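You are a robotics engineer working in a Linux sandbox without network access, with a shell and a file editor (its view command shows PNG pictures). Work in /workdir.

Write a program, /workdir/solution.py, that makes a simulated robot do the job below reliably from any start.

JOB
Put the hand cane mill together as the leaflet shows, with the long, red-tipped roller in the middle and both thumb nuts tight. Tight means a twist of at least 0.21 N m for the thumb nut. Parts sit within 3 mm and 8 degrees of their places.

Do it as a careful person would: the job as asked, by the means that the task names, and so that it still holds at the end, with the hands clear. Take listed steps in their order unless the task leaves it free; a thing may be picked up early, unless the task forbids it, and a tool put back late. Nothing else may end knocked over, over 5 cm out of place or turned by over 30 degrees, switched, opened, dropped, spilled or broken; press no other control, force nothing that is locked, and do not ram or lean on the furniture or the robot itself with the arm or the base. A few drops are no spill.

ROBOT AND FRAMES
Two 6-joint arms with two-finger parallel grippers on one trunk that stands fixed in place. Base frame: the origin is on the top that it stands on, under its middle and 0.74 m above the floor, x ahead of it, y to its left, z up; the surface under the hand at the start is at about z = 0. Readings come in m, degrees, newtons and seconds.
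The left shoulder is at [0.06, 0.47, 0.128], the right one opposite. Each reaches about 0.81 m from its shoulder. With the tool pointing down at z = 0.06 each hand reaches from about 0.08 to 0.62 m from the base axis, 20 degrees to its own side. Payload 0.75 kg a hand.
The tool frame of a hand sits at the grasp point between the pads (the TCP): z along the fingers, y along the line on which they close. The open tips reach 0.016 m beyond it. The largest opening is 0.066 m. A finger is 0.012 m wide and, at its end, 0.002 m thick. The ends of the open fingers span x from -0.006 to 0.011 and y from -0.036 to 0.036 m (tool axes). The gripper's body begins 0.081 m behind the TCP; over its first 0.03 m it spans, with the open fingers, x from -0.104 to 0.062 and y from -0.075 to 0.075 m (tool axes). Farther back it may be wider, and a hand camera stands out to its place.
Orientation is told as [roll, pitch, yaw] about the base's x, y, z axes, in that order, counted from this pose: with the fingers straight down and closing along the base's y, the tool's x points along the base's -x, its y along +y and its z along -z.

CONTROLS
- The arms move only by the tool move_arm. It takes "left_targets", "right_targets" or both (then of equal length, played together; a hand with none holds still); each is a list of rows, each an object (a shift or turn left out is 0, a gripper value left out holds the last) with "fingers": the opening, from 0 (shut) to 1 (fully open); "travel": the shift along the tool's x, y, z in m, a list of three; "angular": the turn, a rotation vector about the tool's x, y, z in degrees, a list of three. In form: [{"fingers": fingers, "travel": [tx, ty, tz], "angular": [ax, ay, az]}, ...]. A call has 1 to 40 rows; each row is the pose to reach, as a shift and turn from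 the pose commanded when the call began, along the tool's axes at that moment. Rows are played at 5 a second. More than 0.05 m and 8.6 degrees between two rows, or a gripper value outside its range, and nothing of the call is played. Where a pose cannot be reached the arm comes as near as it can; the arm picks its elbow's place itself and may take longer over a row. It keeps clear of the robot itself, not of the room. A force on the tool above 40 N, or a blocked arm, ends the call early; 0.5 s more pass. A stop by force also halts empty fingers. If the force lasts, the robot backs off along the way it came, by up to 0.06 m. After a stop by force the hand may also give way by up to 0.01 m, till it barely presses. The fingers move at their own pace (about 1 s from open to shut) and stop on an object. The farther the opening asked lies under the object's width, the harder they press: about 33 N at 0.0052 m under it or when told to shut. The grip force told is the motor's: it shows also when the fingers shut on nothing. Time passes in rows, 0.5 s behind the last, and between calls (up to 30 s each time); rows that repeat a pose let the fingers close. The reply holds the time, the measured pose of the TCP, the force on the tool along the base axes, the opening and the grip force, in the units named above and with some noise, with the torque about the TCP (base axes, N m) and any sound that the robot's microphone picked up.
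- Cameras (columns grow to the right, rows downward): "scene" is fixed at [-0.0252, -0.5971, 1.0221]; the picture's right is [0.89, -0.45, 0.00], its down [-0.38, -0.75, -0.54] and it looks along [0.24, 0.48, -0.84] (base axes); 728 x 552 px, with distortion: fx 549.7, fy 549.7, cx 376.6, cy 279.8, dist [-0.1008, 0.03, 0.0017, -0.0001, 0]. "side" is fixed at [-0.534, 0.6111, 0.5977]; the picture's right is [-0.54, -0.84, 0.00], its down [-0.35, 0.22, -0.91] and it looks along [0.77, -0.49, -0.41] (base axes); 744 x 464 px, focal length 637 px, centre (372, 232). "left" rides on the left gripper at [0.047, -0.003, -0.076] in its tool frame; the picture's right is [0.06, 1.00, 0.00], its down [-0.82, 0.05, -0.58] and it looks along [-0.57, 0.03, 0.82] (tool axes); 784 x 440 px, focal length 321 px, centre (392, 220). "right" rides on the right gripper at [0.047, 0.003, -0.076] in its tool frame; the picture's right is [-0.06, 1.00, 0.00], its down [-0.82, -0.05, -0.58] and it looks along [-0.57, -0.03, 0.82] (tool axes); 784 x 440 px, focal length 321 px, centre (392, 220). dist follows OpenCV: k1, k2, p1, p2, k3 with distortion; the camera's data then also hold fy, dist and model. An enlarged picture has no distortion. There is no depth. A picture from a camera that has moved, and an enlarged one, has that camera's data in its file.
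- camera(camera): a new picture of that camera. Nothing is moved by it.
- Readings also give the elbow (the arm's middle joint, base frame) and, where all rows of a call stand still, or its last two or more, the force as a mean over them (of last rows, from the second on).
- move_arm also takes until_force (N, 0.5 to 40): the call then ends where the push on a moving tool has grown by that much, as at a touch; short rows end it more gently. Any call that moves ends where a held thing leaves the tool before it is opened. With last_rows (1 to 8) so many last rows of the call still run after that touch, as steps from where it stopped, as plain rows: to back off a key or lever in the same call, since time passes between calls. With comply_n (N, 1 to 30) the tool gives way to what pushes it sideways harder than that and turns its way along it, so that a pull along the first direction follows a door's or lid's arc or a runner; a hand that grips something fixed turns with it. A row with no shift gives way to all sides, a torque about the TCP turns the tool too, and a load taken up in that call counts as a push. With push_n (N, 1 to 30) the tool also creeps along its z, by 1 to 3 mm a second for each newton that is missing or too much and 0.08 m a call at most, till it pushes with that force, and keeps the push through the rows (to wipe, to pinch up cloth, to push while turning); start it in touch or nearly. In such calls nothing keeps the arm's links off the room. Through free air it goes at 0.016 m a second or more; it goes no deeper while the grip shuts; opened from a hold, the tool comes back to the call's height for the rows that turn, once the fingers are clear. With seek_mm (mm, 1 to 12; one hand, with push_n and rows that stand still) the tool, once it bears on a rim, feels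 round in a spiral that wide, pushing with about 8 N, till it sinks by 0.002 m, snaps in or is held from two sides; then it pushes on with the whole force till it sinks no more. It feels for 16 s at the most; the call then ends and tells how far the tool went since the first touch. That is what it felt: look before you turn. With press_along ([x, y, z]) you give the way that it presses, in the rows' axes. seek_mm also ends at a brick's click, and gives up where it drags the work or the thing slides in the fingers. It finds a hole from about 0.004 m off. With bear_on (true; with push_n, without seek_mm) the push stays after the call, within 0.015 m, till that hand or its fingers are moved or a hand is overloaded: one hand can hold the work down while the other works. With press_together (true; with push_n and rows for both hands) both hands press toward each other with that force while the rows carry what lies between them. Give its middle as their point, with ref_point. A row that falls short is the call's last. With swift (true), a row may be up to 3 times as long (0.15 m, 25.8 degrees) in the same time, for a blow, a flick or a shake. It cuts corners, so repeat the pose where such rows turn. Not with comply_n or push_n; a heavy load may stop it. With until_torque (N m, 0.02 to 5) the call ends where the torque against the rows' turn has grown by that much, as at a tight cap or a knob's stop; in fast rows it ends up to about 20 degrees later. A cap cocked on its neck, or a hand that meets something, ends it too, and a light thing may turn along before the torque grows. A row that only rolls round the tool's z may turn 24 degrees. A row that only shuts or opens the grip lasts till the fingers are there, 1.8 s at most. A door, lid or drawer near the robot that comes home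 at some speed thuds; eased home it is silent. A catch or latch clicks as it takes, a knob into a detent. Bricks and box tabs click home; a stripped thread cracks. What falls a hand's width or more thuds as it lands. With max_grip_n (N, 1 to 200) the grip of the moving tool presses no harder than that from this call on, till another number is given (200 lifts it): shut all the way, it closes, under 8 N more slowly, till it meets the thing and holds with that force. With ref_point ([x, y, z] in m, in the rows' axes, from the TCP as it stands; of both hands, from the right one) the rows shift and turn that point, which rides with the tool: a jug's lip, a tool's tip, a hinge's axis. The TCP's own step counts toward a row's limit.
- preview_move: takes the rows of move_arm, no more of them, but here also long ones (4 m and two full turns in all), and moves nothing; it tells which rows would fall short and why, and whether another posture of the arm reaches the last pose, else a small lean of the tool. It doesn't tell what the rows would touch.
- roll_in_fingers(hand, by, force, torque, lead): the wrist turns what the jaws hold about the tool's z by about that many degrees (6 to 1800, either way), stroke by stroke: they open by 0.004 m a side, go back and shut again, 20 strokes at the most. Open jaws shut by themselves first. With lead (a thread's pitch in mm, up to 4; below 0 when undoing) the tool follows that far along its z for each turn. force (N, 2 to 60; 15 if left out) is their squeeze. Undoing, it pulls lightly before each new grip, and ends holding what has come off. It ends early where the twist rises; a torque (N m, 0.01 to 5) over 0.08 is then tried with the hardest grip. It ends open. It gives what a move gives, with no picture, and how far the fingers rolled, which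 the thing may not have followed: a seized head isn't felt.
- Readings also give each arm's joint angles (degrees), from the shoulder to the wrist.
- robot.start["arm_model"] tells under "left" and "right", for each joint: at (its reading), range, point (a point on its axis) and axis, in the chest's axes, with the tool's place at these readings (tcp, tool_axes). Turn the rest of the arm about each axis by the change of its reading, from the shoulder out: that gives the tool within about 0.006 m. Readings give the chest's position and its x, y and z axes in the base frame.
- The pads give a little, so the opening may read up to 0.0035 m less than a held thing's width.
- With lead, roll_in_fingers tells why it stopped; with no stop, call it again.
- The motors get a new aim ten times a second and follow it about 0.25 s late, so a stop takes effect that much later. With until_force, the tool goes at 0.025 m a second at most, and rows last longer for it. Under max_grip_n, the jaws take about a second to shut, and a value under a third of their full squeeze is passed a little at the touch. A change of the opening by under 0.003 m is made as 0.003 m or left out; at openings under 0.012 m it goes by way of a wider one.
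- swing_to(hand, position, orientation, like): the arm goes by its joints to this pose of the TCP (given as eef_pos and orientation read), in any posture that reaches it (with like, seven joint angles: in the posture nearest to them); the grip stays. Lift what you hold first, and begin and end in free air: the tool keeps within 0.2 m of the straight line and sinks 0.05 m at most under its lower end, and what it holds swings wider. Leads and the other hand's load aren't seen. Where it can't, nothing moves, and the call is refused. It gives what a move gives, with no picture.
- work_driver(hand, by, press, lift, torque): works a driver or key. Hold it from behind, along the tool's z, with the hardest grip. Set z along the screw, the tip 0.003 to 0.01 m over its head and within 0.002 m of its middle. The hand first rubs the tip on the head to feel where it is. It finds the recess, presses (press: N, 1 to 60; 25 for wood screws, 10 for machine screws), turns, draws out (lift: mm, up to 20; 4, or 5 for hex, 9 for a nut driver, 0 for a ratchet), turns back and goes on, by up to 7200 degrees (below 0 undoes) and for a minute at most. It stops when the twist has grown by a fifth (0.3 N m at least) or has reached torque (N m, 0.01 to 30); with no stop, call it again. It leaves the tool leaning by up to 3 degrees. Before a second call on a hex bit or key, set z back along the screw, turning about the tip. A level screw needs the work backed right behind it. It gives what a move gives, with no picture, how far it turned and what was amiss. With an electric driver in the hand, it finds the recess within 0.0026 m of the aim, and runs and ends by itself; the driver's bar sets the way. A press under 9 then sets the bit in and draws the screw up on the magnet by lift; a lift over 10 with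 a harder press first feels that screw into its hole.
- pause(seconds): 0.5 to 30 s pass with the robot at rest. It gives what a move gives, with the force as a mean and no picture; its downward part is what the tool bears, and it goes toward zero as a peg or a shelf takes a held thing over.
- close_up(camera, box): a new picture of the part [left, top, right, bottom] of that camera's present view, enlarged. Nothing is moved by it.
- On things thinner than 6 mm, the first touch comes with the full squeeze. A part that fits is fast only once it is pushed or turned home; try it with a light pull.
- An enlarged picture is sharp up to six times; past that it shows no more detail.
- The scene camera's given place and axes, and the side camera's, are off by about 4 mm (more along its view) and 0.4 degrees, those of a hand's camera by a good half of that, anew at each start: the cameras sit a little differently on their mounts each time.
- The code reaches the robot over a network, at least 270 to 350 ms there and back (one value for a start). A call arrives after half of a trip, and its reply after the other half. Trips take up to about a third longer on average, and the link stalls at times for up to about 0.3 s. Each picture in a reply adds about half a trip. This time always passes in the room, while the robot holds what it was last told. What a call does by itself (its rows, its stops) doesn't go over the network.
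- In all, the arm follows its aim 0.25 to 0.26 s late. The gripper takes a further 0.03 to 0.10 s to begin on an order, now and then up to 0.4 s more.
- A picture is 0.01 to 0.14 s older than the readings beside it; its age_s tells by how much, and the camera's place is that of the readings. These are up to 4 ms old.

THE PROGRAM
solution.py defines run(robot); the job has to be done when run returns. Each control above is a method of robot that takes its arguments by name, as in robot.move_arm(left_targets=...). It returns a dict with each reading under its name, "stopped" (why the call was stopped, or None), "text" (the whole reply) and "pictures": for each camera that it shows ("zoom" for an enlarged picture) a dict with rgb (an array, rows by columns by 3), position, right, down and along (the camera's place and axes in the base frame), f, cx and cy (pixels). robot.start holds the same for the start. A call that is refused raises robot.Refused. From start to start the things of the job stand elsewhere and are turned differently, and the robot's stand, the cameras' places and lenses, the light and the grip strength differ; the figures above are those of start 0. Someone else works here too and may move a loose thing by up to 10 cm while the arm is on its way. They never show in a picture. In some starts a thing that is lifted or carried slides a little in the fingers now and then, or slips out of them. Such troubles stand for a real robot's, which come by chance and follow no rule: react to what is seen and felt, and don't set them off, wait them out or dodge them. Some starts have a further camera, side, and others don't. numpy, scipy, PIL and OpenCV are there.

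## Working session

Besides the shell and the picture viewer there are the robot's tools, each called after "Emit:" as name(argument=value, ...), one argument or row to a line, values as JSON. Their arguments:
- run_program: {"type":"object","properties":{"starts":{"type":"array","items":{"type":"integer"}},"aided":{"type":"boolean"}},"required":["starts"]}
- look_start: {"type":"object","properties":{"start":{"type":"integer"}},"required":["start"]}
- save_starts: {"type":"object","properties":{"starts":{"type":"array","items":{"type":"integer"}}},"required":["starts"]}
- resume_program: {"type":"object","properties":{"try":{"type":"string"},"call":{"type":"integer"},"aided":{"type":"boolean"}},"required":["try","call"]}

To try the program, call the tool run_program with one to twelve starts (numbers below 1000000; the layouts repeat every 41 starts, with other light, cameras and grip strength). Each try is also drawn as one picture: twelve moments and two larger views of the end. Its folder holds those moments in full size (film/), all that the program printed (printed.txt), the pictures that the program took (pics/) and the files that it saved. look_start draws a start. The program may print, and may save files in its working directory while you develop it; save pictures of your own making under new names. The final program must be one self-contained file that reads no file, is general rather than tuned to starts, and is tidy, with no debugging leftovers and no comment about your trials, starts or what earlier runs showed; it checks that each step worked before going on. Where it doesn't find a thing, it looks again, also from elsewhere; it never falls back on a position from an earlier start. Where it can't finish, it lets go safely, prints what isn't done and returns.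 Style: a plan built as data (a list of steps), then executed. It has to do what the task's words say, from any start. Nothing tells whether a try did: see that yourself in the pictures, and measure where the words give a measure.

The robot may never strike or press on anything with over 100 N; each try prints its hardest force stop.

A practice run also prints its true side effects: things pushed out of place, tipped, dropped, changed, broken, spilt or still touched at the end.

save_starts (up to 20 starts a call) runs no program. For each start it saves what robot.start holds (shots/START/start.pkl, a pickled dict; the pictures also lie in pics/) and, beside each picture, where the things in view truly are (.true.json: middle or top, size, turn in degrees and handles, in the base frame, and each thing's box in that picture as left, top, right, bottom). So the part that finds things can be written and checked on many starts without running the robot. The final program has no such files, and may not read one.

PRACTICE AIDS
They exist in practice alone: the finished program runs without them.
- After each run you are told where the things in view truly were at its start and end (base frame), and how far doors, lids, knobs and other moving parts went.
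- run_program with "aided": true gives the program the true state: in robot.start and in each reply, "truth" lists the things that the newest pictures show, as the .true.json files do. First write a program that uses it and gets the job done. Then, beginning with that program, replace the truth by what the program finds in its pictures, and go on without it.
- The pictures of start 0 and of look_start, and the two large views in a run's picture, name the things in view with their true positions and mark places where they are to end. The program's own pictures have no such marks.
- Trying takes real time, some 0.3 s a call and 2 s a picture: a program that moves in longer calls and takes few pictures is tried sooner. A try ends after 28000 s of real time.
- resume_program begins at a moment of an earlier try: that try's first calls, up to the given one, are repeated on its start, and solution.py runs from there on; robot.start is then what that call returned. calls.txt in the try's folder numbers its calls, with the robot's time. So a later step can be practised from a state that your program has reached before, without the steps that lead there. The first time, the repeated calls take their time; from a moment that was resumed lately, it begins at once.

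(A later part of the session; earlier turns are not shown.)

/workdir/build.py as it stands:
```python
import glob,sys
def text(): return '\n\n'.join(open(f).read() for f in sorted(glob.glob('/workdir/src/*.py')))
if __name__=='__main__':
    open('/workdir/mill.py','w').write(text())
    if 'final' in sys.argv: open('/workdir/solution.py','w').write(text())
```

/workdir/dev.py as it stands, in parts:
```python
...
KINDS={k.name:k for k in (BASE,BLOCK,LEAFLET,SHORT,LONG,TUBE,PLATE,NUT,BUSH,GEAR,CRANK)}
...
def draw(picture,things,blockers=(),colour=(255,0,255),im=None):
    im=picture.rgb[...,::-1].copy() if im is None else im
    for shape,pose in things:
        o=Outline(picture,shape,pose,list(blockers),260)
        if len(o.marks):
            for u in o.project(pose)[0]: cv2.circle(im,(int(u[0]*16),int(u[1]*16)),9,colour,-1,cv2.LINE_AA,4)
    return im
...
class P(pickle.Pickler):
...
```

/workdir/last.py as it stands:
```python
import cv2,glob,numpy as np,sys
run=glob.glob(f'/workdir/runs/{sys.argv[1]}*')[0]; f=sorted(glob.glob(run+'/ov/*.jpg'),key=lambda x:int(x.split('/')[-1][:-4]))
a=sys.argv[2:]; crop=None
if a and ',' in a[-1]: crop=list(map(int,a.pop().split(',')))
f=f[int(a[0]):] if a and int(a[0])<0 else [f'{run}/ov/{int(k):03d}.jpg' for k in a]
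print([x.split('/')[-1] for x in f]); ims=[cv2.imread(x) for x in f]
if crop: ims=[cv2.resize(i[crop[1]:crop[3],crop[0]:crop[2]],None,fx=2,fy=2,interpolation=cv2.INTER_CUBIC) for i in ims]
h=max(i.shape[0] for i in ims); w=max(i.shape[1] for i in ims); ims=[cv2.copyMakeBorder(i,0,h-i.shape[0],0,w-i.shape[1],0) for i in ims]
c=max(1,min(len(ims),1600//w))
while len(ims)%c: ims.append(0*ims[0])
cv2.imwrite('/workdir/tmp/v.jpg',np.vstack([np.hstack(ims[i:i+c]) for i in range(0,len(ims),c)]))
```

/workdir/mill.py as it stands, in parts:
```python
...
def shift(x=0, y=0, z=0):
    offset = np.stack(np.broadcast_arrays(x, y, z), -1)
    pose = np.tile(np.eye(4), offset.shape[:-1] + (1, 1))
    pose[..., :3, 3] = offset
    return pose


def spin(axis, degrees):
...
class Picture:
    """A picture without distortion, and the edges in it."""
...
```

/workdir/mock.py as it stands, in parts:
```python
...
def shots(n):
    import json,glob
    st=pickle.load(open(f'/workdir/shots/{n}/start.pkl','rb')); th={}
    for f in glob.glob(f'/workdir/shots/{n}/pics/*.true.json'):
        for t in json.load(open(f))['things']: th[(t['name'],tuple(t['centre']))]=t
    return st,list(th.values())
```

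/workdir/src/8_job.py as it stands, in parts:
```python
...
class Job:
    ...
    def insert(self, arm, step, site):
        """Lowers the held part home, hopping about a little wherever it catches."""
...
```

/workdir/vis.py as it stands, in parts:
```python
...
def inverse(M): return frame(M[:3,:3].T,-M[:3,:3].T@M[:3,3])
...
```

```bash
cd /workdir
cat > tmp/l1.py <<'EOF'
import sys; sys.path.insert(0,'/workdir')
from mock import *
ims=[]; P={}; 
for n in range(30):
    st,th=shots(n)
    for t in th: P.setdefault(t['name'],[]).append(np.array(t['centre'])*1000)
    if n in (1,3,5,9):
        for c in ('scene','side'):
            if c in st['pictures']:
                p=Picture(st['pictures'][c]); back=inverse(p.read_pose); L=[]
                for t in th:
                    if t['name'] in('leaflet','draining block'): L.append((KINDS[t['name']].shape,back@shift(*np.array(t['centre'][:2])*1000)@spin(Z,t['yaw'])))
                im=draw(p,L); ims.append(cv2.resize(im,(640,480)))
    if n<30: print(n,np.array(st['pictures']['scene']['position']),'side' in st['pictures'] and np.array(st['pictures']['side']['position']),end=' | ')
for k,v in P.items(): v=np.array(v); print(k,len(v),v.min(0),v.max(0))
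ims=ims[:6]; cv2.imwrite('/workdir/tmp/v.jpg',np.vstack([np.hstack(ims[:3]),np.hstack(ims[3:6])]))
EOF
python3 tmp/l1.py
```

```text
0 [-0.03 -0.6   1.02] [-0.53  0.61  0.6 ] | 1 [-0.55 -0.69  1.56] [-0.39 -0.64  0.53] | 2 [ 0.02 -0.54  0.96] [ 0.06 -0.88  0.43] | 3 [-0.23 -0.57  0.89] [0.06 0.97 0.52] | 4 [-0.02 -0.64  1.  ] [-0.37 -0.77  0.52] | 5 [-0.16 -0.42  0.98] [0.47 1.68 0.48] | 6 [ 0.63 -0.77  0.75] [-0.35  1.55  0.67] | 7 [-0.27 -0.93  0.93] [ 0.27 -0.92  0.36] | 8 [-0.27  0.53  0.81] [-0.85 -1.4   0.53] | 9 [-0.42  0.9   1.4 ] [-0.53 -0.72  0.42] | 10 [-0.14 -1.23  0.98] [ 0.08 -1.16  0.38] | 11 [-0.53 -1.25  1.08] [ 0.07 -0.89  0.45] | 12 [-0.11 -0.55  1.  ] [-0.75 -0.94  0.5 ] | 13 [-0.31  0.42  0.92] [-0.28 -1.64  0.6 ] | 14 [-0.2  -0.5   0.94] [ 0.3  -0.96  0.36] | 15 [-0.43 -0.73  1.1 ] [0.23 1.4  0.42] | 16 [-0.19  0.55  0.92] [-0.69 -1.19  0.45] | 17 [-0.7   0.84  1.42] [ 0.08 -0.95  0.38] | 18 [ 0.55 -1.21  0.93] [-0.41 -1.19  0.63] | 19 [-0.16 -0.76  1.31] [ 0.11 -1.03  0.43] | 20 [-0.24 -0.94  1.14] [-0.02  1.37  0.59] | 21 [0.61 0.43 0.98] [-0.23 -1.02  0.45] | 22 [-0.23 -0.78  1.32] [ 0.33 -1.07  0.45] | 23 [-0.16  0.74  1.3 ] [0.34 0.93 0.58] | 24 [-0.51 -1.22  1.15] [-0.04  0.94  0.48] | 25 [ 0.03 -1.02  0.75] [-0.34  0.76  0.53] | 26 [-0.16 -0.43  0.99] [0.07 0.9  0.52] | 27 [-0.13 -0.94  1.03] [0.54 0.93 0.5 ] | 28 [-0.2  -0.57  0.9 ] [0.01 0.96 0.58] | 29 [-0.16 -0.44  0.98] [-0.91 -1.07  0.92] | bronze bush 90 [  41. -160.    9.] [651. 524.  12.]
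short roller 60 [121. 112.  24.] [628. 759.  64.]
gear 90 [  18. -642.   11.] [591. 101.  11.]
long roller 30 [54.  5. 24.] [493. 477.  75.]
spacer tube 60 [325.  -4.  62.] [455. 432.  62.]
bridge plate 30 [ 143. -216.    6.] [483. 193.   6.]
crank 30 [  22. -591.   37.] [597. -53.  37.]
thumb nut 59 [  13. -533.    9.] [535.  98.   9.]
draining block 30 [325. 136.  20.] [457. 522.  20.]
leaflet 1 [ 633. -177.  133.] [ 633. -177.  133.]
```

View /workdir/tmp/v.jpg

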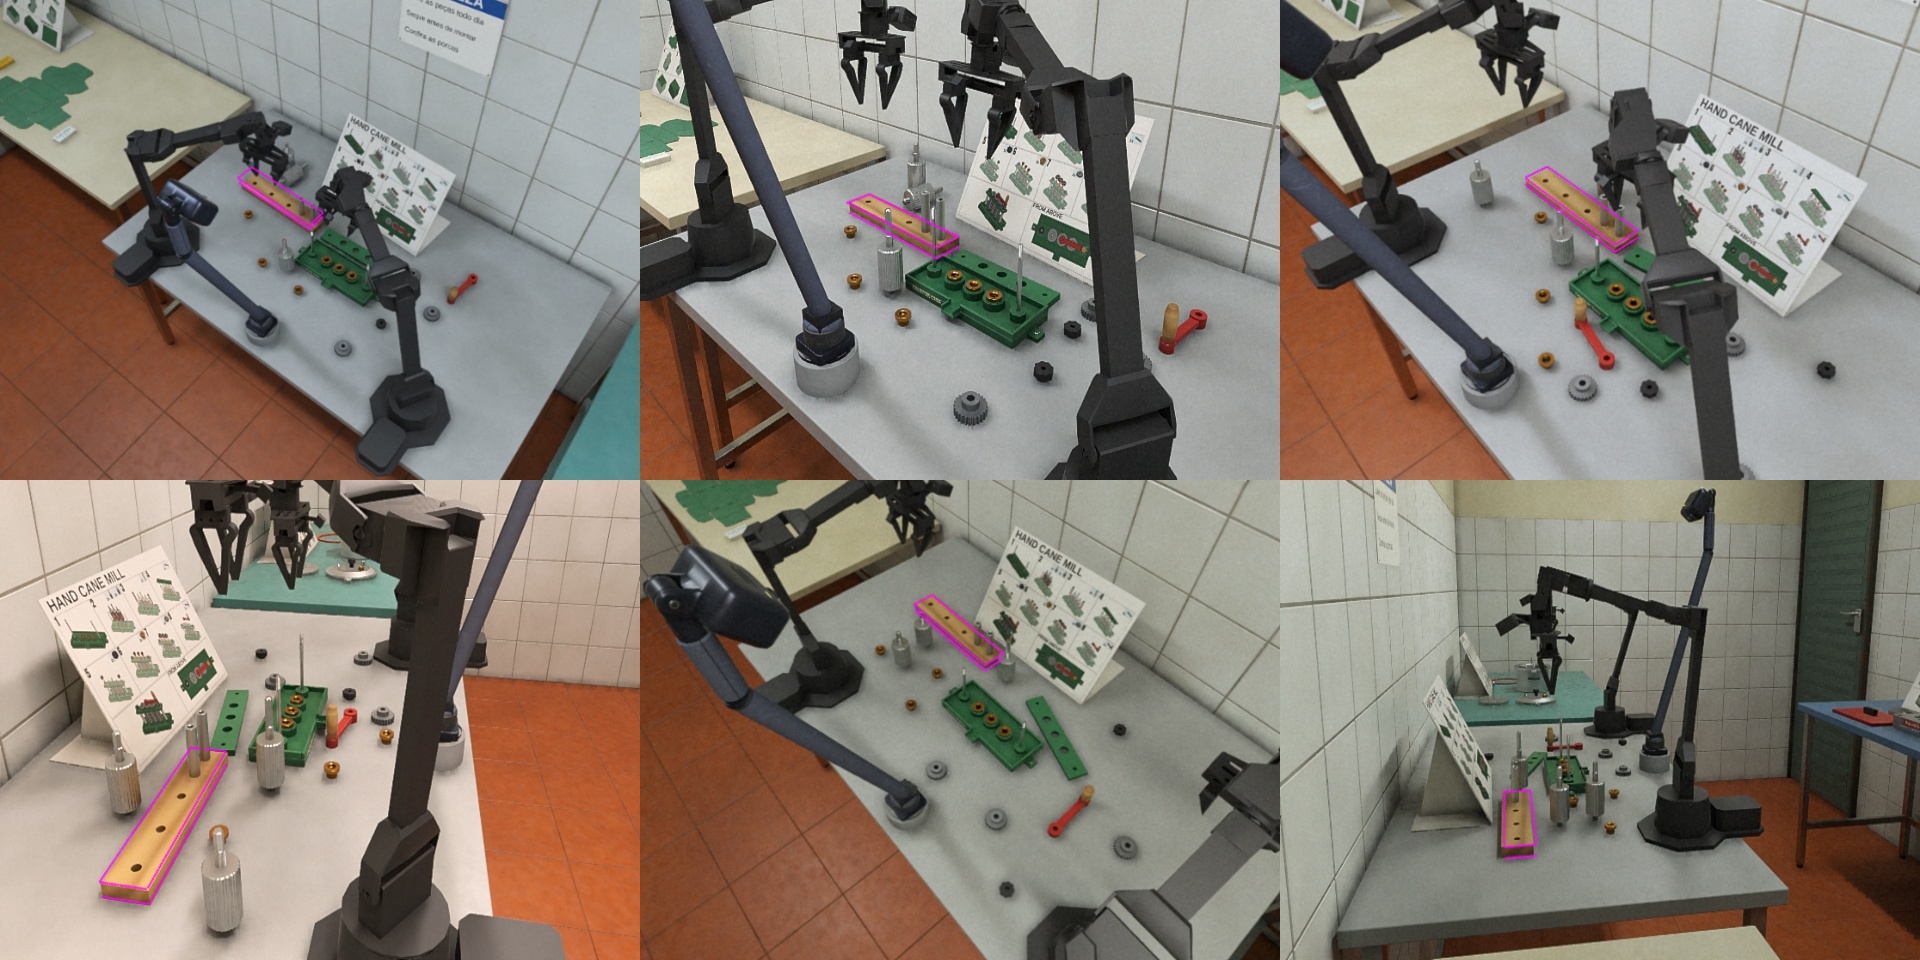

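```bash
cd /workdir; wc -l src/*.py dev.py mock.py dry.py build.py last.py; ls; ls runs | tail -20
```

```text
   79 src/1_frames.py
  307 src/2_shapes.py
  233 src/3_vision.py
  197 src/4_arms.py
  117 src/5_world.py
  198 src/7_planning.py
  312 src/8_job.py
   83 dev.py
   35 mock.py
   34 dry.py
    5 build.py
   11 last.py
 1611 total
__pycache__
build.py
cal1.py
cal2.py
cal3.py
dev.py
dry.py
fit.py
geo.py
geo2.py
geo3.py
geom.json
jt1.py
jt2.py
kin.py
last.py
lib.py
mill.py
mock.py
montage.py
old
pics
plot.py
rect.py
runs
shapes.py
shots
solution.py
src
start0
sv.py
t1.py
tmp
vis.py
015_start3
016_start3
017_start3
018_start3
019_start3
020_start3
021_start3
022_start3
023_start3
024_start3
025_start3
026_start3
027_start3
028_start3
029_start3
030_start3
031_start0
031_start1
031_start2
031_start4
```

```bash
cd /workdir; cat src/1_frames.py src/2_shapes.py
```

```text
"""Puts the hand cane mill together.

The parts are found by matching edge models to the pictures.  The same matches calibrate the
arms, whose readings are off by degrees.  The job is the list PLAN; each of its steps picks a
part up (handing it on by way of the table where one grip will not do), fits it and checks it.

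Lengths are in mm and angles in degrees.  A pose is a 4 x 4 matrix; a twist is a small change of
pose, a shift followed by a rotation vector in radians.
"""
import functools
import itertools
import math
from dataclasses import dataclass

import cv2
import numpy as np
from scipy.linalg import block_diag
from scipy.spatial import ConvexHull
from scipy.spatial.transform import Rotation

X, Y, Z = 0, 1, 2
RANDOM = np.random.default_rng(0)


class Trouble(Exception):
    """Something went otherwise than planned; the step may be tried again."""


# ---------------------------------------------------------------- poses

def shift(x=0, y=0, z=0):
    offset = np.stack(np.broadcast_arrays(x, y, z), -1)
    pose = np.tile(np.eye(4), offset.shape[:-1] + (1, 1))
    pose[..., :3, 3] = offset
    return pose


def spin(axis, degrees):
    angle = np.radians(degrees)
    pose = np.tile(np.eye(4), np.shape(angle) + (1, 1))
    i, j = (axis + 1) % 3, (axis + 2) % 3
    pose[..., i, i] = pose[..., j, j] = np.cos(angle)
    pose[..., j, i], pose[..., i, j] = np.sin(angle), -np.sin(angle)
    return pose


inverse = np.linalg.inv
IDENTITY = np.eye(4)
DOWNWARD = spin(Y, 180)


def apply(pose, points):
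    return np.asarray(points) @ np.swapaxes(pose[..., :3, :3], -1, -2) + pose[..., None, :3, 3]


def nudge(pose, twist):
    moved = pose.copy()
    moved[:3, :3] = cv2.Rodrigues(np.asarray(twist[3:], float))[0] @ pose[:3, :3]
    moved[:3, 3] += twist[:3]
    return moved


def twist_from(start, end):
    turn = Rotation.from_matrix(end[:3, :3] @ start[:3, :3].T)
    return np.r_[end[:3, 3] - start[:3, 3], turn.as_rotvec()]


def spread(mm, degrees):
    """Standard deviations of a twist."""
    return np.r_[np.broadcast_to(mm, 3), np.radians(np.broadcast_to(degrees, 3))]


def lean(pose, axis=Z):
    """Angle between an axis of the pose and the vertical."""
    return np.degrees(np.arccos(np.clip(pose[..., Z, axis], -1, 1)))


def distance(a, b):
    return np.linalg.norm(np.subtract(a, b), axis=-1)
# ---------------------------------------------------------------- shapes

EDGE_STEP = 0.75


def circle(radius, count, at=(0, 0), phase=0):
    angle = np.radians(phase + np.arange(count) * 360 / count)
    return np.c_[np.cos(angle), np.sin(angle)] * np.reshape(radius, (-1, 1)) + at


def rectangle(x0, x1, y0, y1):
    return np.array([[x0, y0], [x1, y0], [x1, y1], [x0, y1]], float)


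class Shape:
    """The edges that a thing shows in pictures, and the convex solids that it fills."""

    def __init__(self):
        self.marks = np.zeros((0, 7))   # point, direction and weight of each bit of edge
        self.walls = []                 # upright cylinders, whose outline depends on the view
        self.solids = []

    def line(self, a, b, weight=1):
        self.marks = np.r_[self.marks, self.stroke(a, b, weight)]
        return self

    @staticmethod
    def stroke(a, b, weight):
        along = np.subtract(b, a)
        length = np.linalg.norm(along)
        count = max(1, round(length / EDGE_STEP))
        points = a + np.outer((np.arange(count) + 0.5) / count, along)
        return np.c_[points, np.tile([*along / length, weight], (count, 1))]

    def loop(self, corners, z, weight=1):
        for a, b in zip(corners, np.roll(corners, -1, 0)):
            self.line([*a, z], [*b, z], weight)
        return self

    def ring(self, radius, z, at=(0, 0), weight=1):
        return self.loop(circle(radius, round(2 * np.pi * radius / EDGE_STEP), at), z, weight)

    def hull(self, points):
        self.solids.append(ConvexHull(points))
        return self

    def prism(self, corners, z0, z1):
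        return self.hull([[*corner, z] for corner in corners for z in (z0, z1)])

    def drum(self, radius, z0, z1, at=(0, 0), weight=1):
        if weight:
            self.walls.append((np.array(at), radius, z0, z1, weight))
        return self.prism(circle(radius, 16, at), z0, z1)

    def edges(self, eye):
        marks = [self.marks]
        for at, radius, z0, z1, weight in self.walls:
            x, y = eye[:2] - at
            if math.hypot(x, y) > 1.15 * radius:
                for side in (1, -1):
                    angle = math.atan2(y, x) + side * math.acos(radius / math.hypot(x, y))
                    foot = at + radius * np.array([math.cos(angle), math.sin(angle)])
                    marks.append(self.stroke([*foot, z0], [*foot, z1], weight))
        return np.concatenate(marks)

    def planes(self):
        return [np.unique(solid.equations.round(6), axis=0) for solid in self.solids]

    def corners(self):
        return np.concatenate([solid.points for solid in self.solids])

    def middle(self):
        return (self.corners.min(0) + self.corners.max(0)) / 2

    def radius(self):
        return distance(self.corners, self.middle).max()

    @functools.cache
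    def skin(self, spacing):
        """Points all over the surface."""
        points = []
        for solid in self.solids:
            for a, b, c in solid.points[solid.simplices]:
                count = int(2 * max(distance(a, b), distance(a, c)) / spacing) + 2
                u, v = np.mgrid[0:1:count * 1j, 0:1:count * 1j].reshape(2, -1, 1)
                points.append((a + u * (b - a) + v * (c - a))[(u + v)[:, 0] < 1.001])
        points = np.concatenate(points)
        chosen = np.unique(np.round(points / spacing), axis=0, return_index=True)[1]
        return np.r_[self.corners, points[chosen]]


def pierce(planes, origins, directions):
    """Where rays enter and leave a convex solid; they miss it if they leave first."""
    outside = origins @ planes[:, :3].T + planes[:, 3] + 0.05
    rate = directions @ planes[:, :3].T
    rate = np.where(np.abs(rate) < 1e-9, 1e-9, rate)
    crossing = -outside / rate
    return (np.where(rate < 0, crossing, -np.inf).max(-1),
            np.where(rate > 0, crossing, np.inf).min(-1))


PITCH, STUD_Y, STUD_TOP = 49.5, 105, 139.3
BEARING_TOP, ROLLER_SEAT, TUBE_SEAT, PLATE_SEAT, PLATE_TOP = 36, 21, 30, 109, 121
BUSH_SEAT, GEAR_SEAT, CRANK_SEAT = 109, 127, 149
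SHORT_ROLLER, LONG_ROLLER = 128.5, 149.5


def add_flange(shape, top, at=(0, 0)):
    shape.ring(15, top, at).ring(8.65, top, at).ring(7.3, top - 1.3, at, 0.5)
    return shape.ring(15, top - 6, at, 0.5).drum(15, top - 6, top - 1.4, at)


def base_shape():
    shape = Shape()
    for y in (-PITCH, 0, PITCH):
        add_flange(shape, BEARING_TOP, (0, y)).ring(21, 30, (0, y), 0.7).drum(21, 16, 30, (0, y), 0.5)
    for side in (-1, 1):
        stud = (0, side * STUD_Y)
        shape.ring(15, 29.8, stud, 0.7).drum(15, 16, 29.8, stud, 0.5).ring(3.15, STUD_TOP, stud)
        shape.drum(4, 30, 119, stud).drum(4, 119, STUD_TOP - 1, stud, 0).ring(4.65, 10.6, (0, side * 147.2))
        tab = [[x, side * y, 7.7] for x, y in ((-11.7, 137), (-11.7, 156.8), (11.7, 156.8), (11.7, 137))]
        for a, b in zip(tab, tab[1:]):
            shape.line(a, b, 0.3)
        shape.prism(rectangle(-11.7, 11.7, side * 134, side * 156.8), 0, 7.7)
        shape.prism(rectangle(-54.5, 54.5, side * 129.5, side * 134.5), 0, 26.4)
        shape.prism(rectangle(side * 49.5, side * 54.5, -134.5, 134.5), 0, 26.4)
    tray = rectangle(-54.5, 54.5, -134.5, 134.5)
    shape.loop(tray, 26.4, 0.3).loop(tray, 1, 0.2).loop(rectangle(-49.5, 49.5, -129.5, 129.5), 26.4, 0.2)
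    return shape.prism(tray, 0, 16).prism(rectangle(-74, -48, -16, 16), 8, 27)


def roller_shape(length):
    shape = Shape().drum(7, 0, 15).ring(7, 1, weight=0.5)
    shape.drum(23.85, 16.3, 83.5).ring(23.4, 16.3).ring(22.8, 84.3)
    shape.drum(7, 84, 104.5).ring(7, 84.3, weight=0.5).ring(7, 105, weight=0.5)
    hexagon = circle(6.5, 6, phase=30)
    shape.loop(circle(4.85, 6, phase=30), length, 2).loop(hexagon, length - 1.5, 2)
    for corner in hexagon:
        shape.line([*corner, 106], [*corner, length - 1.5])
    if length == LONG_ROLLER:
        shape.ring(3.5, length + 0.3, weight=3)
    return shape.prism(hexagon, 104, length - 1.5)


def tube_shape():
    shape = Shape().drum(10, 1.2, 77.8)
    for z, inward in ((0, 1), (79, -1)):
        shape.ring(10, z).ring(5.7, z).ring(4.45, z + inward, weight=0.5)
    return shape


def plate_shape():
    shape, outline = Shape(), rectangle(-125, 125, -25, 25)
    for z in (0, 12):
        shape.loop(outline, z, 0.6)
        for x, radius in ((-STUD_Y, 4.8), (-PITCH, 10.85), (0, 10.85), (PITCH, 10.85), (STUD_Y, 4.8)):
            shape.ring(radius, z, (x, 0), 1.5)
    return shape.prism(outline, 0, 12)


def nut_shape():
    shape, outline = Shape(), circle(15.05 - 0.9 * np.cos(np.arange(64) * np.pi / 4), 64)
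    shape.loop(outline, 17).loop(outline, 4.8).ring(4.7, 17, weight=0.4).drum(9, 0, 4.8, weight=0)
    return shape.drum(14.1, 4.8, 17, weight=0).prism(circle(15.9, 8, phase=22.5), 7, 15)


def bush_shape():
    shape = add_flange(Shape(), 18).drum(10, 1.4, 12)
    return shape.ring(10, 0.7, weight=0.7).ring(8.5, 0, weight=0.7).ring(10, 12, weight=0.5)


def gear_shape():
    teeth = np.stack([circle(radius, 24, phase=phase) for radius, phase in
                      ((22.8, -5.2), (25.1, -1.9), (25.1, 1.9), (22.8, 5.2))], 1).reshape(-1, 2)
    shape, bore = Shape(), circle(6.8, 6, phase=30)
    shape.loop(teeth, 12, 0.5).loop(teeth, 0, 0.3).loop(bore, 22, 3)
    shape.ring(13.45, 22).ring(13.45, 12, weight=0.5).drum(13.45, 12, 22)
    return shape.drum(23.5, 0, 12, weight=0)


def crank_shape():
    shape, knob = Shape(), (105, 0)
    shape.ring(15, 18).ring(15, 0, weight=0.5).drum(15, 0, 18).loop(circle(6.9, 6, phase=30), 18)
    shape.ring(12.85, 15.5, knob).ring(12.85, 2.5, knob, 0.5).drum(12.85, 2.5, 15.5, knob)
    shape.drum(11.4, 26, 61, knob).drum(9, 15.5, 73, knob, 0)
    for y in (-8.5, 8.5):
        shape.line([15, y, 14.3], [92, y, 14.3]).line([15, y, 4.5], [92, y, 4.5], 0.5)
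    return shape.prism(rectangle(10, 95, -8.5, 8.5), 4.5, 14.3)


def block_shape():
    outline = rectangle(-165, 165, -35, 35)
    shape = Shape().loop(outline, 21.7).loop(outline, 0, 0.3).prism(outline, 0, 21.7)
    return shape.drum(4, 21, 40, (90, 0), 0).drum(4, 21, 40, (140, 0), 0)


def leaflet_shape():
    board = [[-210, -96, 1], [210, -96, 1], [210, 62, 265], [-210, 62, 265]]
    shape = Shape().hull(board + [[x, 96, 0] for x in (-210, 210)])
    for a, b in zip(board, board[1:] + board[:1]):
        shape.line(a, b)
    return shape


def finger_shape():
    """In the tool's axes, with its pad at y = 0."""
    outline = ((6.5, 0, 16), (6.5, 2.5, 16), (29, 0, -45), (29, 24, -48), (24, 0, -81), (24, 29, -70))
    return Shape().hull([[side * x, y, z] for side in (1, -1) for x, y, z in outline])


def palm_shape():
    shape = Shape().prism(rectangle(-28, 28, -76, 76), -104, -78)
    shape.prism(rectangle(33, 63, -12, 12), -100, -68)
    return shape.prism(rectangle(-105, -25, -24, 24), -160, -96).drum(38, -230, -104, weight=0)


def stand_shape():
    """The robot's trunk and the feet of its arms, in the base frame."""
    shape = Shape().hull([[*corner, z] for z, x in ((0, 0), (130, 0), (700, -150))
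                          for corner in circle(50, 12, (x, 0))])
    for y in (-470, 470):
        shape.drum(112, 0, 14, (60, y), 0).drum(78, 0, 170, (60, y), 0)
        shape.prism(rectangle(-160, 0, y - 75, y + 75), 0, 65)
    return shape


FINGER, PALM, STAND = finger_shape(), palm_shape(), stand_shape()
WALL = Shape().prism(rectangle(0, 120, -1300, 1300), 0, 1500)


def finger_poses(gap):
    return [turn @ shift(y=gap / 2) for turn in (IDENTITY, spin(Z, 180))]


@functools.cache
def hand_skin(gap, spacing):
    fingers = [apply(pose, FINGER.skin(spacing * 0.7)) for pose in finger_poses(gap)]
    return np.concatenate(fingers + [PALM.skin(spacing * 1.5)])


# ---------------------------------------------------------------- kinds of things

@dataclass(frozen=True, eq=False)
class Grip:
    pose: np.ndarray    # of the tool, in the part's frame
    width: float
    cost: float


def grips(point, width, depth, angles, turns=(0,), cost=0):
    """Pinches of a point, `depth` short of the fingertips, from several angles off the z axis."""
    return [Grip(shift(*point) @ spin(Z, turn) @ spin(Y, angle) @ DOWNWARD @ shift(z=depth - 16), width, cost)
            for turn in turns for angle in sorted({*angles, *(-a for a in angles)})]


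@dataclass(frozen=True, eq=False)
class Kind:
    name: str
    shape: Shape
    rests: tuple = (IDENTITY,)  # the ways in which it can lie on the table, upright first
    grips: tuple = ()
    turns: int = 1              # it fits in so many evenly spaced turns about its z axis
    looks: int = 1              # it looks the same in so many
    easy_tilt: float = 20       # a tilt of the tool that is as bad as one more handing on
    seen: float = 0.42          # support from which a match is believed


def resting(shape, *angles):
    """Poses of a shape on the table, leaning by these angles, its middle over the origin."""
    poses = []
    for angle in angles:
        pose = spin(Y, angle) @ shift(*-shape.middle)
        poses.append(shift(z=-apply(pose, shape.corners)[:, Z].min()) @ pose)
    return tuple(poses)


SLIGHT, MODERATE, STEEP = (0, 7, 14, 21), (0, 7, 14, 21, 29, 37, 45), (45, 60, 75, 90, 105, 120, 135)
ALL_ROUND = MODERATE + STEEP + (150, 165, 179)


def roller_kind(name, length):
    shape = roller_shape(length)
    holds = grips((0, 0, 98), 14, 8, MODERATE) + grips((0, 0, 53), 48, 12, STEEP, cost=0.3)
    return Kind(name, shape, (IDENTITY, *resting(shape, 90)), holds, 24, 6, 30, 0.3)


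def part_kind(name, shape, leans, *details):
    return Kind(name, shape, (IDENTITY, *resting(shape, *leans)), *details)


BASE = Kind('base', base_shape(), looks=2)
BLOCK = Kind('draining block', block_shape(), looks=2)
LEAFLET = Kind('leaflet', leaflet_shape())
SHORT, LONG = roller_kind('short roller', SHORT_ROLLER), roller_kind('long roller', LONG_ROLLER)
TUBE = part_kind('spacer tube', tube_shape(), (90,),
                 grips((0, 0, 64), 20, 8, MODERATE) + grips((0, 0, 42), 20, 6, STEEP, cost=0.3), 24, 0, 30)
PLATE = part_kind('bridge plate', plate_shape(), (), grips((0, 0, 7.5), 50, 5, MODERATE), 2, 2, 25)
NUT = part_kind('thumb nut', nut_shape(), (90, 180), grips((0, 0, 11.5), 30, 5.5, ALL_ROUND), 8, 8, 20, 0.35)
BUSH = part_kind('bronze bush', bush_shape(), (69, 180), grips((0, 0, 14.5), 30, 4.5, ALL_ROUND), 24, 0)
GEAR = part_kind('gear', gear_shape(), (90, 180),
                 grips((0, 0, 18), 27, 3.5, SLIGHT, (0, 15, 30, 45))
                 + grips((0, 0, 8), 50, 4, ALL_ROUND[3:], (0, 30), cost=0.3), 6, 6)
CRANK = part_kind('crank', crank_shape(), (), grips((38, 0, 9), 17, 5.5, MODERATE, (0, 180)), 1, 1, 30)
```

```bash
cd /workdir; cat src/3_vision.py
```

```text
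# ---------------------------------------------------------------- matching shapes to pictures

class Picture:
    """A picture without distortion, and the edges in it."""

    def __init__(self, data):
        self.rgb, self.focal = data['rgb'], float(data['f'])
        self.centre = np.array([data['cx'], data['cy']]) - 0.5
        self.size = np.array(self.rgb.shape[1::-1])
        u, _, v = np.linalg.svd(np.column_stack([data['right'], data['down'], data['along']]))
        self.read_pose = shift(*np.multiply(data['position'], 1000))
        self.read_pose[:3, :3] = u @ v
        if data.get('dist') is not None:
            matrix = np.array([[self.focal, 0, self.centre[0]],
                               [0, data.get('fy', self.focal), self.centre[1]], [0, 0, 1]])
            self.rgb = cv2.undistort(self.rgb, matrix, np.array(data['dist']))
        level = cv2.GaussianBlur(20 * np.sqrt(self.rgb.astype(np.float32) + 8), (0, 0), 1)
        self.slope_x = cv2.Scharr(level, -1, 1, 0, scale=1 / 32)
        self.slope_y = cv2.Scharr(level, -1, 0, 1, scale=1 / 32)
        xx, yy, xy = (cv2.transform(a * b, np.ones((1, 3))) for a, b in (
            (self.slope_x, self.slope_x), (self.slope_y, self.slope_y), (self.slope_x, self.slope_y)))
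        self.noise = max(0.5, math.sqrt(np.median((xx + yy)[::4, ::4])))
        self.fields = {1: np.dstack([xx - yy, 2 * xy]) / (xx + yy + 9 * self.noise ** 2)[..., None]}

    def pixels(self, points):
        """Where points, given in the camera's frame, appear."""
        return self.centre + self.focal * points[..., :2] / np.maximum(points[..., 2:], 1e-3)

    def shows(self, points, border=3):
        pixels = self.pixels(points)
        return (points[..., Z] > 20) & ((pixels > border) & (pixels < self.size - 1 - border)).all(-1)

    def field(self, blur):
        """Edge directions as vectors at twice their angle, smeared over `blur` pixels."""
        if blur not in self.fields:
            smeared = cv2.GaussianBlur(self.fields[1], (0, 0), 0.9 * blur) * (0.6 * blur)
            self.fields[blur] = smeared / np.sqrt(1 + smeared[..., :1] ** 2 + smeared[..., 1:] ** 2)
        return self.fields[blur]

    def snap(self, pixels, normals, reach):
        """How far along each normal the likeliest edge lies, and how clear it is."""
        steps = np.arange(-int(2 * reach + 2), int(2 * reach + 2) + 0.1, 0.5)
        tangents = normals[:, ::-1] * (1, -1)
        probes = pixels[:, None] + steps[:, None] * normals[:, None]
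        x, y = (sum(sample(slope, probes + aside * tangents[:, None]) for aside in (-1.5, 0, 1.5)) / 3
                for slope in (self.slope_x, self.slope_y))
        across, along = (np.linalg.norm(x * way[:, :1, None] + y * way[:, 1:, None], axis=2)
                         for way in (normals, tangents))
        inner = across[:, 1:-1]
        strength = np.maximum(inner - 1.5 * along[:, 1:-1] - 0.3 * self.noise, 0)
        clarity = (inner >= across[:, :-2]) * (inner > across[:, 2:]) * strength / (strength + 2 * self.noise)
        row, best = np.arange(len(pixels)), np.argmax(clarity * np.exp(-0.5 * (steps[1:-1] / reach) ** 2), 1)
        a, b, c = (across[row, best + i] for i in range(3))
        return steps[best + 1] + 0.25 * np.clip((a - c) / np.minimum(a - 2 * b + c, -1e-6), -1, 1), clarity[row, best]


def sample(image, pixels):
    return cv2.remap(image, np.ascontiguousarray(pixels, np.float32), None, cv2.INTER_LINEAR)


def doubled(normals):
    x, y = normals[..., 0], normals[..., 1]
    return np.stack([x * x - y * y, 2 * x * y], -1)


def hidden(points, things):
    """Which points lie behind one of the (shape, pose) pairs; all is in the camera's frame."""
    lengths = np.linalg.norm(points, axis=1)
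    covered = np.zeros(len(points), bool)
    for shape, pose in things:
        middle = apply(pose, shape.middle)[0]
        near = np.flatnonzero(~covered & (middle @ middle - (points @ middle / lengths) ** 2 < shape.radius ** 2))
        if len(near):
            back = inverse(pose)
            rays = points[near] @ back[:3, :3].T
            for planes in shape.planes:
                enter, leave = pierce(planes, back[:3, 3], rays)
                covered[near] |= (np.minimum(leave, 1) - np.maximum(enter, 0)) * lengths[near] > 0.3
    return covered


class Outline:
    """The edges of a shape that should show in a picture, if it has about the given pose."""

    def __init__(self, picture, shape, pose, blockers, count):
        marks = shape.edges(inverse(pose)[:3, 3])
        points = apply(pose, marks[:, :3])
        ends = apply(pose, marks[:, :3] + EDGE_STEP * marks[:, 3:6])
        lengths = distance(picture.pixels(points), picture.pixels(ends)) * picture.shows(points)
        self.spacing = max(2.5, lengths.sum() / count / 2)
        tally = np.floor(np.cumsum(np.minimum(lengths / self.spacing, 1)) + 1e-6)
        chosen = np.flatnonzero(np.diff(tally, prepend=0) > 0)
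        self.marks = marks[chosen[~hidden(points[chosen], [(shape, pose), *blockers])]]
        self.picture, self.weights = picture, self.marks[:, 6]
        self.length = self.weights.sum() * self.spacing

    def project(self, pose):
        """Pixels and normals of the edges, and how the pixels move with a twist of the pose."""
        points = apply(pose, self.marks[:, :3])
        pixels = self.picture.pixels(points)
        tangents = self.picture.pixels(points + 0.01 * self.marks[:, 3:6] @ pose[:3, :3].T) - pixels
        normals = tangents[:, ::-1] * (-1, 1) / (np.linalg.norm(tangents, axis=1, keepdims=True) + 1e-12)
        rates = np.concatenate([np.tile(np.eye(2), (len(points), 1, 1)),
                                -points[:, :2, None] / points[:, 2:, None]], 2)
        rates *= self.picture.focal / points[:, 2:, None]
        return pixels, normals, np.concatenate([rates, np.cross((points - pose[:3, 3])[:, None], rates)], 2)

    def search(self, pose, root):
        """The best few guesses, coarse to fine; a guess g stands for the twist root @ g."""
        pixels, normals, rates = self.project(pose)
        rates = rates @ root
        across = np.einsum('ni,nik->nk', normals, rates)
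        metric = across.T @ across / len(pixels) + 1e-9 * np.eye(6)
        if np.trace(metric) < 1:
            return np.zeros((1, 6))
        wanted = (doubled(normals) * self.weights[:, None] / self.weights.sum()).astype(np.float32).ravel()
        rates, pixels = rates.reshape(-1, 6).T.astype(np.float32), pixels.astype(np.float32).ravel()
        coarsest = int(2 ** np.clip(round(math.log2(np.trace(metric) / 16) / 2), 0, 3))
        count = 4 * np.prod(np.sqrt(1 + 16 * np.linalg.eigvalsh(metric) / coarsest ** 2))
        guesses = np.r_[np.zeros((1, 6)), 1.2 * RANDOM.normal(size=(int(np.clip(count, 300, 12000)), 6))]
        for blur in [b for b in (8, 8, 4, 4, 2, 2, 1, 1) if b <= coarsest]:
            probes = (guesses.astype(np.float32) @ rates + pixels).reshape(len(guesses), -1, 2)
            scores = sample(self.picture.field(blur), probes).reshape(len(guesses), -1) @ wanted
            front = guesses[np.argsort(ODDNESS * (guesses ** 2).sum(1) - scores)[:150]]
            best = front[thinned(front @ np.linalg.cholesky(metric), 1.2 * blur, 12)]
            jitter = np.linalg.cholesky(inverse(4 * np.eye(6) + 4 * metric / blur ** 2))
            children = np.repeat(best, 900 // len(best), 0)
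            guesses = np.r_[best, children + RANDOM.normal(size=children.shape) @ jitter.T]
        return best[:3]

    def refine(self, pose, root, guess, reaches):
        """Least squares on the nearest edges; gives the guess, its information and its support."""
        coarse = max(1, self.picture.focal / np.median(apply(pose, self.marks[:, :3])[:, Z]) / 6)
        for reach in coarse * np.array(reaches):
            pixels, normals, rates = self.project(nudge(pose, root @ guess))
            rates = np.einsum('ni,nik->nk', normals, rates)
            offsets, clarity = self.picture.snap(pixels, normals, reach)
            found = self.weights * clarity * np.clip(1 - (offsets / reach / 2) ** 2, 0, 1) ** 2
            weighted = rates.T * found * min(1, self.spacing / 5) * (reaches[-1] / reach) ** 2
            information = weighted @ rates
            guess = guess + np.linalg.solve(root.T @ information @ root + np.eye(6),
                                            root.T @ weighted @ offsets - guess)
        return guess, information, found.sum() / self.weights.sum()


ODDNESS = 0.004     # support that a match forfeits per squared standard deviation


def thinned(points, apart, count):
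    """Indices of the first points that keep their distance from all earlier ones."""
    free, chosen = np.ones(len(points), bool), []
    while free.any() and len(chosen) < count:
        chosen.append(free.argmax())
        free &= distance(points, points[chosen[-1]]) > apart
    return chosen


@dataclass
class Match:
    pose: np.ndarray            # in the camera's frame
    information: np.ndarray
    support: float              # share of the expected edges that are there
    surprise: float             # standard deviations from what was expected
    length: float               # pixels of expected edge

    @property
    def merit(self):
        return self.support - ODDNESS * self.surprise ** 2


def match(picture, shape, pose, covariance, blockers):
    """Fits a shape that is expected at a pose in the camera's frame; None if it is out of sight."""
    root = np.linalg.cholesky(covariance + 1e-10 * np.eye(6))
    outline = Outline(picture, shape, pose, blockers, 160)
    if len(outline.marks) < 12:
        return None
    fits = [outline.refine(pose, root, guess, (1.5, 1, 0.8)) for guess in outline.search(pose, root)]
    guess = max(fits, key=lambda fit: fit[2] - ODDNESS * fit[0] @ fit[0])[0]
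    outline = Outline(picture, shape, nudge(pose, root @ guess), blockers, 320)
    if len(outline.marks) < 12:
        return None
    guess, information, support = outline.refine(pose, root, guess, (1.5, 1.2, 1, 0.8, 0.8))
    return Match(nudge(pose, root @ guess), information, support, np.linalg.norm(guess), outline.length)


def sphere_points(count):
    height = np.linspace(-1, 1, 2 * count + 1)[1::2]
    angle = np.arange(count) * np.pi * (3 - math.sqrt(5))
    return np.c_[np.sqrt(1 - height ** 2)[:, None] * np.c_[np.cos(angle), np.sin(angle)], height]


DIRECTIONS = sphere_points(160)


@functools.cache
def sketch(shape, direction):
    """A few evenly spread edge marks that show from one of the DIRECTIONS."""
    eye = shape.middle + max(450, 3 * shape.radius) * DIRECTIONS[direction]
    marks = shape.edges(eye)
    share = marks[:, 6] * np.linalg.norm(np.cross(marks[:, 3:6], DIRECTIONS[direction]), axis=1)
    tally = np.cumsum(share * ~hidden(marks[:, :3] - eye, [(shape, shift(*-eye))]))
    count = int(np.clip(tally[-1] / 6, 40, 100))
    return marks[np.searchsorted(tally, (np.arange(count) + 0.5) / count * tally[-1])].astype(np.float32)


def rough_fits(picture, shape, poses, slack):
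    """How well the picture bears out each of many poses, to within `slack` mm."""
    eyes = -np.einsum('nji,nj->ni', poses[:, :3, :3], poses[:, :3, 3]) - shape.middle
    levels = np.clip(np.log2(slack * picture.focal / np.linalg.norm(eyes, axis=1)), 0, 3).round().astype(int)
    keys = 4 * (eyes @ DIRECTIONS.T).argmax(1) + levels
    scores = np.zeros(len(poses))
    for key in np.unique(keys):
        marks, group = sketch(shape, key // 4), np.flatnonzero(keys == key)
        for rows in np.array_split(group, len(group) // 1000 + 1):
            frames = poses[rows, :3].swapaxes(0, 1).astype(np.float32)
            x, y, z = frames[..., :3] @ marks[:, :3].T + frames[..., 3:]
            dx, dy, dz = frames[..., :3] @ marks[:, 3:6].T
            z = np.maximum(z, 1)
            x, y = x / z, y / z
            dx, dy = dx - x * dz, dy - y * dz
            pixels = cv2.merge([picture.focal * x + float(picture.centre[0]), picture.focal * y + float(picture.centre[1])])
            cosine, sine = cv2.split(sample(picture.field(2 ** (key % 4)), pixels))
            scores[rows] = ((cosine * (dy * dy - dx * dx) - 2 * sine * dx * dy) / (dx * dx + dy * dy + 1e-6)).mean(1)
    return scores


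def leaders(shape, poses, scores, apart, count):
    """The best poses that differ clearly from each other."""
    best = poses[np.argsort(-scores)[:200 * count]]
    ends = shape.corners[[shape.corners[:, Z].argmin(), shape.corners[:, Z].argmax()]] * (0, 0, 1)
    if np.ptp(shape.corners[:, X]) > 2 * np.ptp(shape.corners[:, Y]) or shape.radius > 100:
        ends = shape.corners[[shape.corners[:, X].argmin(), shape.corners[:, X].argmax()]]
    return best[thinned(apply(best, ends).reshape(len(best), -1), apart, count)]
```

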